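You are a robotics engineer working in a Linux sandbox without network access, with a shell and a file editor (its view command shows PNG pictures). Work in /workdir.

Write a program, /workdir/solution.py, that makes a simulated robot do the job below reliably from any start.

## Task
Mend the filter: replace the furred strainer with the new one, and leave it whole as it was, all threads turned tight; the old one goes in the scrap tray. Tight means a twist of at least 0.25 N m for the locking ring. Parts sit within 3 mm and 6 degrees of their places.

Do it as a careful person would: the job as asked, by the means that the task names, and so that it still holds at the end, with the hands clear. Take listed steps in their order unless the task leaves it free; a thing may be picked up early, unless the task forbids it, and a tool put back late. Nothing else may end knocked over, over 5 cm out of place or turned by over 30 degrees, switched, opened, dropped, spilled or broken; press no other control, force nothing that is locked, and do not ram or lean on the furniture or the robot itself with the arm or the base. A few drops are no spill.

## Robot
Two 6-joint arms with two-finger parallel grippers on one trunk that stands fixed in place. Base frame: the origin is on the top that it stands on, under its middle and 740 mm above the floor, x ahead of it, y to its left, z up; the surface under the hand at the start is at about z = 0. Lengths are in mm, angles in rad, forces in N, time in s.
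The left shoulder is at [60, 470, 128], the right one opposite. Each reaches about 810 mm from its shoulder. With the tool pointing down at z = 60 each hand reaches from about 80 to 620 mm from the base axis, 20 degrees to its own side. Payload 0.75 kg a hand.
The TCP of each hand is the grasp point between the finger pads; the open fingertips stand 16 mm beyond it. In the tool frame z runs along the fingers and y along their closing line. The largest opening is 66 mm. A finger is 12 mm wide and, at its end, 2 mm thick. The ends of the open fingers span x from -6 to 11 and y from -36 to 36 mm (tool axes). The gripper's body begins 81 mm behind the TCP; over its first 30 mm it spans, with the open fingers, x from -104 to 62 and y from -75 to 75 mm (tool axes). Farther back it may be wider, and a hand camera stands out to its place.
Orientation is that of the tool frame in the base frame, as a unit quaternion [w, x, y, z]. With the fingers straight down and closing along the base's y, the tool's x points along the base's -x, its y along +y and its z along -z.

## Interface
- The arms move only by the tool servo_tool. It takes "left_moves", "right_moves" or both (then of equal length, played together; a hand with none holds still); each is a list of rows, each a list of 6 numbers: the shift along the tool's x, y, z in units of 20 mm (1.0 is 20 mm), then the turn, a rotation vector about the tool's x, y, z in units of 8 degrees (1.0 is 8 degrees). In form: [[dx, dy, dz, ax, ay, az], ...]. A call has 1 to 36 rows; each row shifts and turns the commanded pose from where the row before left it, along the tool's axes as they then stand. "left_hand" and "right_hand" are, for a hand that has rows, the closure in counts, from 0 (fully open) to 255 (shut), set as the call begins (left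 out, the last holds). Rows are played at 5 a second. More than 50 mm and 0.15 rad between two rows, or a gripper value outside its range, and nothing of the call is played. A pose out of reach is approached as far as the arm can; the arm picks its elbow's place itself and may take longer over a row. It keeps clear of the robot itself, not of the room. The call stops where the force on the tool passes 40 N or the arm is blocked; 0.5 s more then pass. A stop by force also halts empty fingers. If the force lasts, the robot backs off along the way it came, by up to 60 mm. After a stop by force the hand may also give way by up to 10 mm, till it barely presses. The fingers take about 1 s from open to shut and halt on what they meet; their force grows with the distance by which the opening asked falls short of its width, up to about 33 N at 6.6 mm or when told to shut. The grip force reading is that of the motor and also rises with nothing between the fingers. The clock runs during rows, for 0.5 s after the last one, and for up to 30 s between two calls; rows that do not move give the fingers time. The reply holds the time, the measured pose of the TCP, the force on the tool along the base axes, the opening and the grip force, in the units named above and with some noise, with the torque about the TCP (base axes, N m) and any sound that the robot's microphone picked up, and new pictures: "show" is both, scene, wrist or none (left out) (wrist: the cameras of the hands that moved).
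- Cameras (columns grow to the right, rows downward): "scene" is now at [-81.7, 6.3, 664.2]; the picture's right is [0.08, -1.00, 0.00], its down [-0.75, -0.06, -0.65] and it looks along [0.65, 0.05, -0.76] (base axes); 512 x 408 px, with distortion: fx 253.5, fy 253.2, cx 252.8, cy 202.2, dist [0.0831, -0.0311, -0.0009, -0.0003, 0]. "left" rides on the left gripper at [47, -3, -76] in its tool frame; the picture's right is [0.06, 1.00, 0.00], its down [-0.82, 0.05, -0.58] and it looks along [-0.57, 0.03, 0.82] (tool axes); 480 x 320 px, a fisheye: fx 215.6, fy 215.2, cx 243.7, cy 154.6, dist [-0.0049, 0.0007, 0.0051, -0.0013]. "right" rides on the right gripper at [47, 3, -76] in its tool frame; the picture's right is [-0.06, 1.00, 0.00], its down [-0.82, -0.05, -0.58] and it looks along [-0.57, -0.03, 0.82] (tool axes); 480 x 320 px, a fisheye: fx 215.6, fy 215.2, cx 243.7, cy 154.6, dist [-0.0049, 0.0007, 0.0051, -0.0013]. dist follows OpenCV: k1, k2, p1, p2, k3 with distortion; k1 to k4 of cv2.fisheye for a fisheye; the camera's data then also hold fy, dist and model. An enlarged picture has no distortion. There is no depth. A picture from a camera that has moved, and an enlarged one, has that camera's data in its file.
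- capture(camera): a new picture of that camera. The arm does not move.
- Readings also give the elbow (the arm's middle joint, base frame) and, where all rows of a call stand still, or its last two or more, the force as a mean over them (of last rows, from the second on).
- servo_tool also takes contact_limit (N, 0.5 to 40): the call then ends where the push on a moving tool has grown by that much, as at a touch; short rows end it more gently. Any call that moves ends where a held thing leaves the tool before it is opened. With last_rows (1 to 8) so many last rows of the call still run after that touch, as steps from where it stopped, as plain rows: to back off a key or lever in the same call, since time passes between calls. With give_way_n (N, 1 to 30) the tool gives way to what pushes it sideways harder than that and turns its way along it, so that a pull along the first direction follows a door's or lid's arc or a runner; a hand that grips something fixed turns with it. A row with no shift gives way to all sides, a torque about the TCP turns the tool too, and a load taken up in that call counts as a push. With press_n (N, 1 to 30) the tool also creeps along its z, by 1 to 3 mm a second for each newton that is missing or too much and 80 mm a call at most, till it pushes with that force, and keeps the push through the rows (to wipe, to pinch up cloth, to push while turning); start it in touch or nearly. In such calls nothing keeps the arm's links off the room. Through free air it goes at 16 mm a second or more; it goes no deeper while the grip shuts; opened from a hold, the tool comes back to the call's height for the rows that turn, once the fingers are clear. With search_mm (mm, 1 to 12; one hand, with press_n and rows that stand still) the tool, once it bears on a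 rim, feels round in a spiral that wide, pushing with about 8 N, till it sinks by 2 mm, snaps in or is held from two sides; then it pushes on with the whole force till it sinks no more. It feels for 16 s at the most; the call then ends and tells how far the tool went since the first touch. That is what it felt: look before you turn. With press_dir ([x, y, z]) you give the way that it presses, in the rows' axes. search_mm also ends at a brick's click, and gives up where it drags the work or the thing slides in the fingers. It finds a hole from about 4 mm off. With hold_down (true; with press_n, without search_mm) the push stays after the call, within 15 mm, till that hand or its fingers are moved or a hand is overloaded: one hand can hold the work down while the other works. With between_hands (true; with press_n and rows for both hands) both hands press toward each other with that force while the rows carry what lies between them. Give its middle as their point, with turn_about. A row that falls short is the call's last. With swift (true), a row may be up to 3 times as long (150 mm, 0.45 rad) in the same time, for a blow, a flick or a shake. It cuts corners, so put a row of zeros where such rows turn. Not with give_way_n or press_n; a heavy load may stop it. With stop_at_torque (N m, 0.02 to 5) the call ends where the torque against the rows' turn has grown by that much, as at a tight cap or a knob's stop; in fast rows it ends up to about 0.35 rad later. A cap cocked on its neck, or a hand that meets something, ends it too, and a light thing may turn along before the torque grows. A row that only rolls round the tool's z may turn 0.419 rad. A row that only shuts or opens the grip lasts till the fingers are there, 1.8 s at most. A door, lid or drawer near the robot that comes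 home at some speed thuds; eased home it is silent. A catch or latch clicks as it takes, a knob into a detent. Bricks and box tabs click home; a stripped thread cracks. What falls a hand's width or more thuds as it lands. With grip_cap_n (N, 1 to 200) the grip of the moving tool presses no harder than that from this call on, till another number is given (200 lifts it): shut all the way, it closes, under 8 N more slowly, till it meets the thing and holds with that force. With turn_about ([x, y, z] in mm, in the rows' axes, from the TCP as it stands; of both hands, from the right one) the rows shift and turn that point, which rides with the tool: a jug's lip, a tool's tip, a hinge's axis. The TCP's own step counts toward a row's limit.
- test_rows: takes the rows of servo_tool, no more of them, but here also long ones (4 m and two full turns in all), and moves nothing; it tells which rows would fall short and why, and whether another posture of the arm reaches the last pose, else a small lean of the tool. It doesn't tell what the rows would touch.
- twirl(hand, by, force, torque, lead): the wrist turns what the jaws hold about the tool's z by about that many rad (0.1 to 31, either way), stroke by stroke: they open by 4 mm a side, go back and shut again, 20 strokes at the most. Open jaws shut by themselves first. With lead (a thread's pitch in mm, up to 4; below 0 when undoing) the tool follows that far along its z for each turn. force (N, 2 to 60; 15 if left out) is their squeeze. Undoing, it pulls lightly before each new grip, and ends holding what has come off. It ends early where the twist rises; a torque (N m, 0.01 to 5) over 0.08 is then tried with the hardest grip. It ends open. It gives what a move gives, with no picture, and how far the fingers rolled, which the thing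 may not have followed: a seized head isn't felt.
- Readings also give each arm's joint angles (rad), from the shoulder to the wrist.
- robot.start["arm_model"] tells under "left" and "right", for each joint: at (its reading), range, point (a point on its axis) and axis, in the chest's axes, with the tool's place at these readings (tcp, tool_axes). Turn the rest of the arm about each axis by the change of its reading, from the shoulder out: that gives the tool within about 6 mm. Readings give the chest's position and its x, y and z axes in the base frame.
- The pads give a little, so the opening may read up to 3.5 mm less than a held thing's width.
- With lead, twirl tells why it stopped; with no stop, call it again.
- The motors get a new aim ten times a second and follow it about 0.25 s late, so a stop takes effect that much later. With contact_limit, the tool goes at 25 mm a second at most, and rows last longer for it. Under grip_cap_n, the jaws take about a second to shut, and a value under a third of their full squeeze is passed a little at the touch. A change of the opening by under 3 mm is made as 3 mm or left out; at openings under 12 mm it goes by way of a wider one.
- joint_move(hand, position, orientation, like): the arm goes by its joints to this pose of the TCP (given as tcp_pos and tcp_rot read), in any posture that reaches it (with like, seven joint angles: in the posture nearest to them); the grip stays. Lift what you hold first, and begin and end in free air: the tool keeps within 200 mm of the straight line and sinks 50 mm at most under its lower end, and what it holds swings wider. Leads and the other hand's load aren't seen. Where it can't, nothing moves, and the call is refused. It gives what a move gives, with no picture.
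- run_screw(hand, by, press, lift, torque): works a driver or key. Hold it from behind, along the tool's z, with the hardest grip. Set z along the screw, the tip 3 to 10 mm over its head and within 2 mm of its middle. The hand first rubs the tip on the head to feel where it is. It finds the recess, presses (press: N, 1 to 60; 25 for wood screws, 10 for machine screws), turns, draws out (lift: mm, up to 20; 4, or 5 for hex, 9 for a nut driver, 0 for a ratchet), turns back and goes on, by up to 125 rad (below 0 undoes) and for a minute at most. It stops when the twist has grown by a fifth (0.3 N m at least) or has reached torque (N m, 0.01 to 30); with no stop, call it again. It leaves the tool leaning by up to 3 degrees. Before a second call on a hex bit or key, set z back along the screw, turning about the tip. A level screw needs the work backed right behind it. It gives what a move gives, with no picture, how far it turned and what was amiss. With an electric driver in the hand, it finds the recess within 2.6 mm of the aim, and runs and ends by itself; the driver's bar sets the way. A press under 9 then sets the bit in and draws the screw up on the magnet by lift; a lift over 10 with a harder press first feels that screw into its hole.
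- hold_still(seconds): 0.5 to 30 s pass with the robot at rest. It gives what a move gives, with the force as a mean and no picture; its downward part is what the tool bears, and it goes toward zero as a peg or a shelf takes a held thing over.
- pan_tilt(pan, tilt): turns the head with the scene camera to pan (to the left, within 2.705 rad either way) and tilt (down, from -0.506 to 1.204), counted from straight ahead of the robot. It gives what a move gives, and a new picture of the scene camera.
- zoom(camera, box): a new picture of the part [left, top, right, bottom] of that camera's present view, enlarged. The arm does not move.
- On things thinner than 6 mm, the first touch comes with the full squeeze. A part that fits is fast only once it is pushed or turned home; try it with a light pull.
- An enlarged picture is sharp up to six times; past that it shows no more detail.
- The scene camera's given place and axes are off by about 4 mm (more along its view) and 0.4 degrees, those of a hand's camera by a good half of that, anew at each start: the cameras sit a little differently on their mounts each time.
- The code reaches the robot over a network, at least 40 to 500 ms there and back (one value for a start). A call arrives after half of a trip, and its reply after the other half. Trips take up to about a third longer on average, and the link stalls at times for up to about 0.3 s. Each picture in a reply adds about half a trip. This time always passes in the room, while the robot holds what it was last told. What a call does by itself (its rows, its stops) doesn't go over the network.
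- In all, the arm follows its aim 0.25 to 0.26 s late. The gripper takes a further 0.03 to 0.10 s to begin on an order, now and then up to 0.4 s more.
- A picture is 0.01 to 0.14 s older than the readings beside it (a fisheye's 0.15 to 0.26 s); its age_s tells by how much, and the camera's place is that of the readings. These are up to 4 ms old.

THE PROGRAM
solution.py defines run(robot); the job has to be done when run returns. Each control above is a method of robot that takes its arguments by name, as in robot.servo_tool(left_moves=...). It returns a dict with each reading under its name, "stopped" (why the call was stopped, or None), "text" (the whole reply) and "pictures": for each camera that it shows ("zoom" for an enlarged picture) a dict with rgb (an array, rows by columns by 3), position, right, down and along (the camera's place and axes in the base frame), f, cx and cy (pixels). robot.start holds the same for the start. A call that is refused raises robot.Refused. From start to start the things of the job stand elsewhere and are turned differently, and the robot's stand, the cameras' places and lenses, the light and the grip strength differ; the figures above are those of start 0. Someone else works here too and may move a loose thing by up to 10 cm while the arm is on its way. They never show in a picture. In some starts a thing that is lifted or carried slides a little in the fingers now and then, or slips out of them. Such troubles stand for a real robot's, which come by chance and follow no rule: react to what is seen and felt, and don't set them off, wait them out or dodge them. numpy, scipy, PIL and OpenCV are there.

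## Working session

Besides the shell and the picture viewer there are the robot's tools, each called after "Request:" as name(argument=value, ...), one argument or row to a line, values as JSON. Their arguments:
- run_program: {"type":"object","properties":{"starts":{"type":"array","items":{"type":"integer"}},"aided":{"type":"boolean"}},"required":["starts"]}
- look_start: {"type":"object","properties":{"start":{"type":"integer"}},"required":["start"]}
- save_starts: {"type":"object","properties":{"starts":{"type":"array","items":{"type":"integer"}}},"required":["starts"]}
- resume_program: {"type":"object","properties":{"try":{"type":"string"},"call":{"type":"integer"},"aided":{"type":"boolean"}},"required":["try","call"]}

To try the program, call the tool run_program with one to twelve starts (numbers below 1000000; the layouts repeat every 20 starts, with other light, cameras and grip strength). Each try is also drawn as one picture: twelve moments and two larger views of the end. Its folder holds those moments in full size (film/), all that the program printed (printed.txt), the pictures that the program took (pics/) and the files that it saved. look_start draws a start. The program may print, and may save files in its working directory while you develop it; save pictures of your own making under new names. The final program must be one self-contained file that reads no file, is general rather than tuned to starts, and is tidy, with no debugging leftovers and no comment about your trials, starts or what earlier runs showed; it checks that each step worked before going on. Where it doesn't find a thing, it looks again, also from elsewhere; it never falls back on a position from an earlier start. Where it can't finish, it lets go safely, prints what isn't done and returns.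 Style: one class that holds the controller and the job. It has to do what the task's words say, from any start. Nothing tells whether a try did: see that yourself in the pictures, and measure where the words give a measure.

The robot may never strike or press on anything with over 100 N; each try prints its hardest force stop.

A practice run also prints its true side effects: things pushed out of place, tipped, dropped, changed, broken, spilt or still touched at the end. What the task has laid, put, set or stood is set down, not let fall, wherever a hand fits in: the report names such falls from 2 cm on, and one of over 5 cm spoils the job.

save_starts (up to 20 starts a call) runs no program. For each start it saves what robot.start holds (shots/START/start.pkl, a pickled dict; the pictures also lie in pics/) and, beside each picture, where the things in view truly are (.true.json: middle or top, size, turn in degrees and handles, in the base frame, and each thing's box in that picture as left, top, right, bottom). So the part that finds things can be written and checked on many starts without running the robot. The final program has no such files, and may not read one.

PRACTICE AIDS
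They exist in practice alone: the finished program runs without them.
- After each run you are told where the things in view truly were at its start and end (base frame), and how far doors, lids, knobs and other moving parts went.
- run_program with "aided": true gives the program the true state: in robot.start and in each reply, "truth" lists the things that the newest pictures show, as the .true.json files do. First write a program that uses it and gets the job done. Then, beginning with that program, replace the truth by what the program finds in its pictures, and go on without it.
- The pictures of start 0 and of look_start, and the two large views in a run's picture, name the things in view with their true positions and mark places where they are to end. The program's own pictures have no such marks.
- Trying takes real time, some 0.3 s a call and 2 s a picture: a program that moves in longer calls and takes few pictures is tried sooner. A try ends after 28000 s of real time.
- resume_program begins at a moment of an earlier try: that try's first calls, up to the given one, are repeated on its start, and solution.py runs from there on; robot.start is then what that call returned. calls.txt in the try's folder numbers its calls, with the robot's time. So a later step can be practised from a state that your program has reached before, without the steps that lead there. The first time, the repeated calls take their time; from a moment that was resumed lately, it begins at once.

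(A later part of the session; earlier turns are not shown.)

Request:
resume_program(
  try="073_start154",
  call=529,
  aided=true,
)

```text
start 154: the program ran to its end; ended at 984 s after 47 calls; force stops 0; side effects: none; picture: runs/076_start154/film.png
truly, at the start (base frame, mm): inlet filter head middle [273.0, -125.0, 36.0], turned -112.0 degrees; new strainer middle [284.0, 88.0, 43.0], turned -68.0 degrees; centring cap middle [273.0, -125.0, 136.0], turned -112.0 degrees; filter bowl middle [273.0, -125.0, 103.0], turned -112.0 degrees; locking ring middle [273.0, -125.0, 54.0], turned -112.0 degrees; furred strainer middle [273.0, -125.0, 97.0], turned -112.0 degrees; scrap top [327.0, -321.0, 4.0], turned -79.0 degrees; scrap tray middle [327.0, -321.0, 13.0], turned -79.0 degrees; cartridge tray middle [319.0, 162.0, 7.0], turned -68.0 degrees
truly, at the end (base frame, mm): inlet filter head middle [265.0, -138.0, 36.0], turned -115.0 degrees; new strainer middle [265.0, -138.0, 97.0], turned -78.0 degrees; centring cap middle [265.0, -138.0, 136.0], turned -108.0 degrees; filter bowl middle [265.0, -138.0, 103.0], turned -112.0 degrees; locking ring middle [265.0, -138.0, 54.0], turned 165.0 degrees; furred strainer middle [332.0, -332.0, 43.0], turned -143.0 degrees; scrap top [327.0, -321.0, 4.0], turned -79.0 degrees; scrap tray middle [327.0, -321.0, 13.0], turned -79.0 degrees; cartridge tray middle [319.0, 162.0, 7.0], turned -68.0 degrees
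gripped (283.0, -114.0) tw 0.10
tighter 0.69:283/-114 0.82:282/-114 0.81:282/-115 0.86:280/-115
```

```bash
cd /workdir; cp dev/final_073.py solution.py
```

```text
(no output)
```

```bash
cd /workdir; cmp solution.py dev/final_073.py && cmp solution.py runs/073_start157/solution.py && echo "same as the tested file"; grep -ci "debug" solution.py; grep -n "open(\|pickle\|truth\|import " solution.py; grep -c "^class " solution.py
```

```text
same as the tested file
0
7:from collections import namedtuple
8:from functools import partial
9:from itertools import product
11:import cv2
12:import numpy as np
13:from scipy.ndimage import gaussian_filter1d
14:from scipy.spatial.transform import Rotation
1
```

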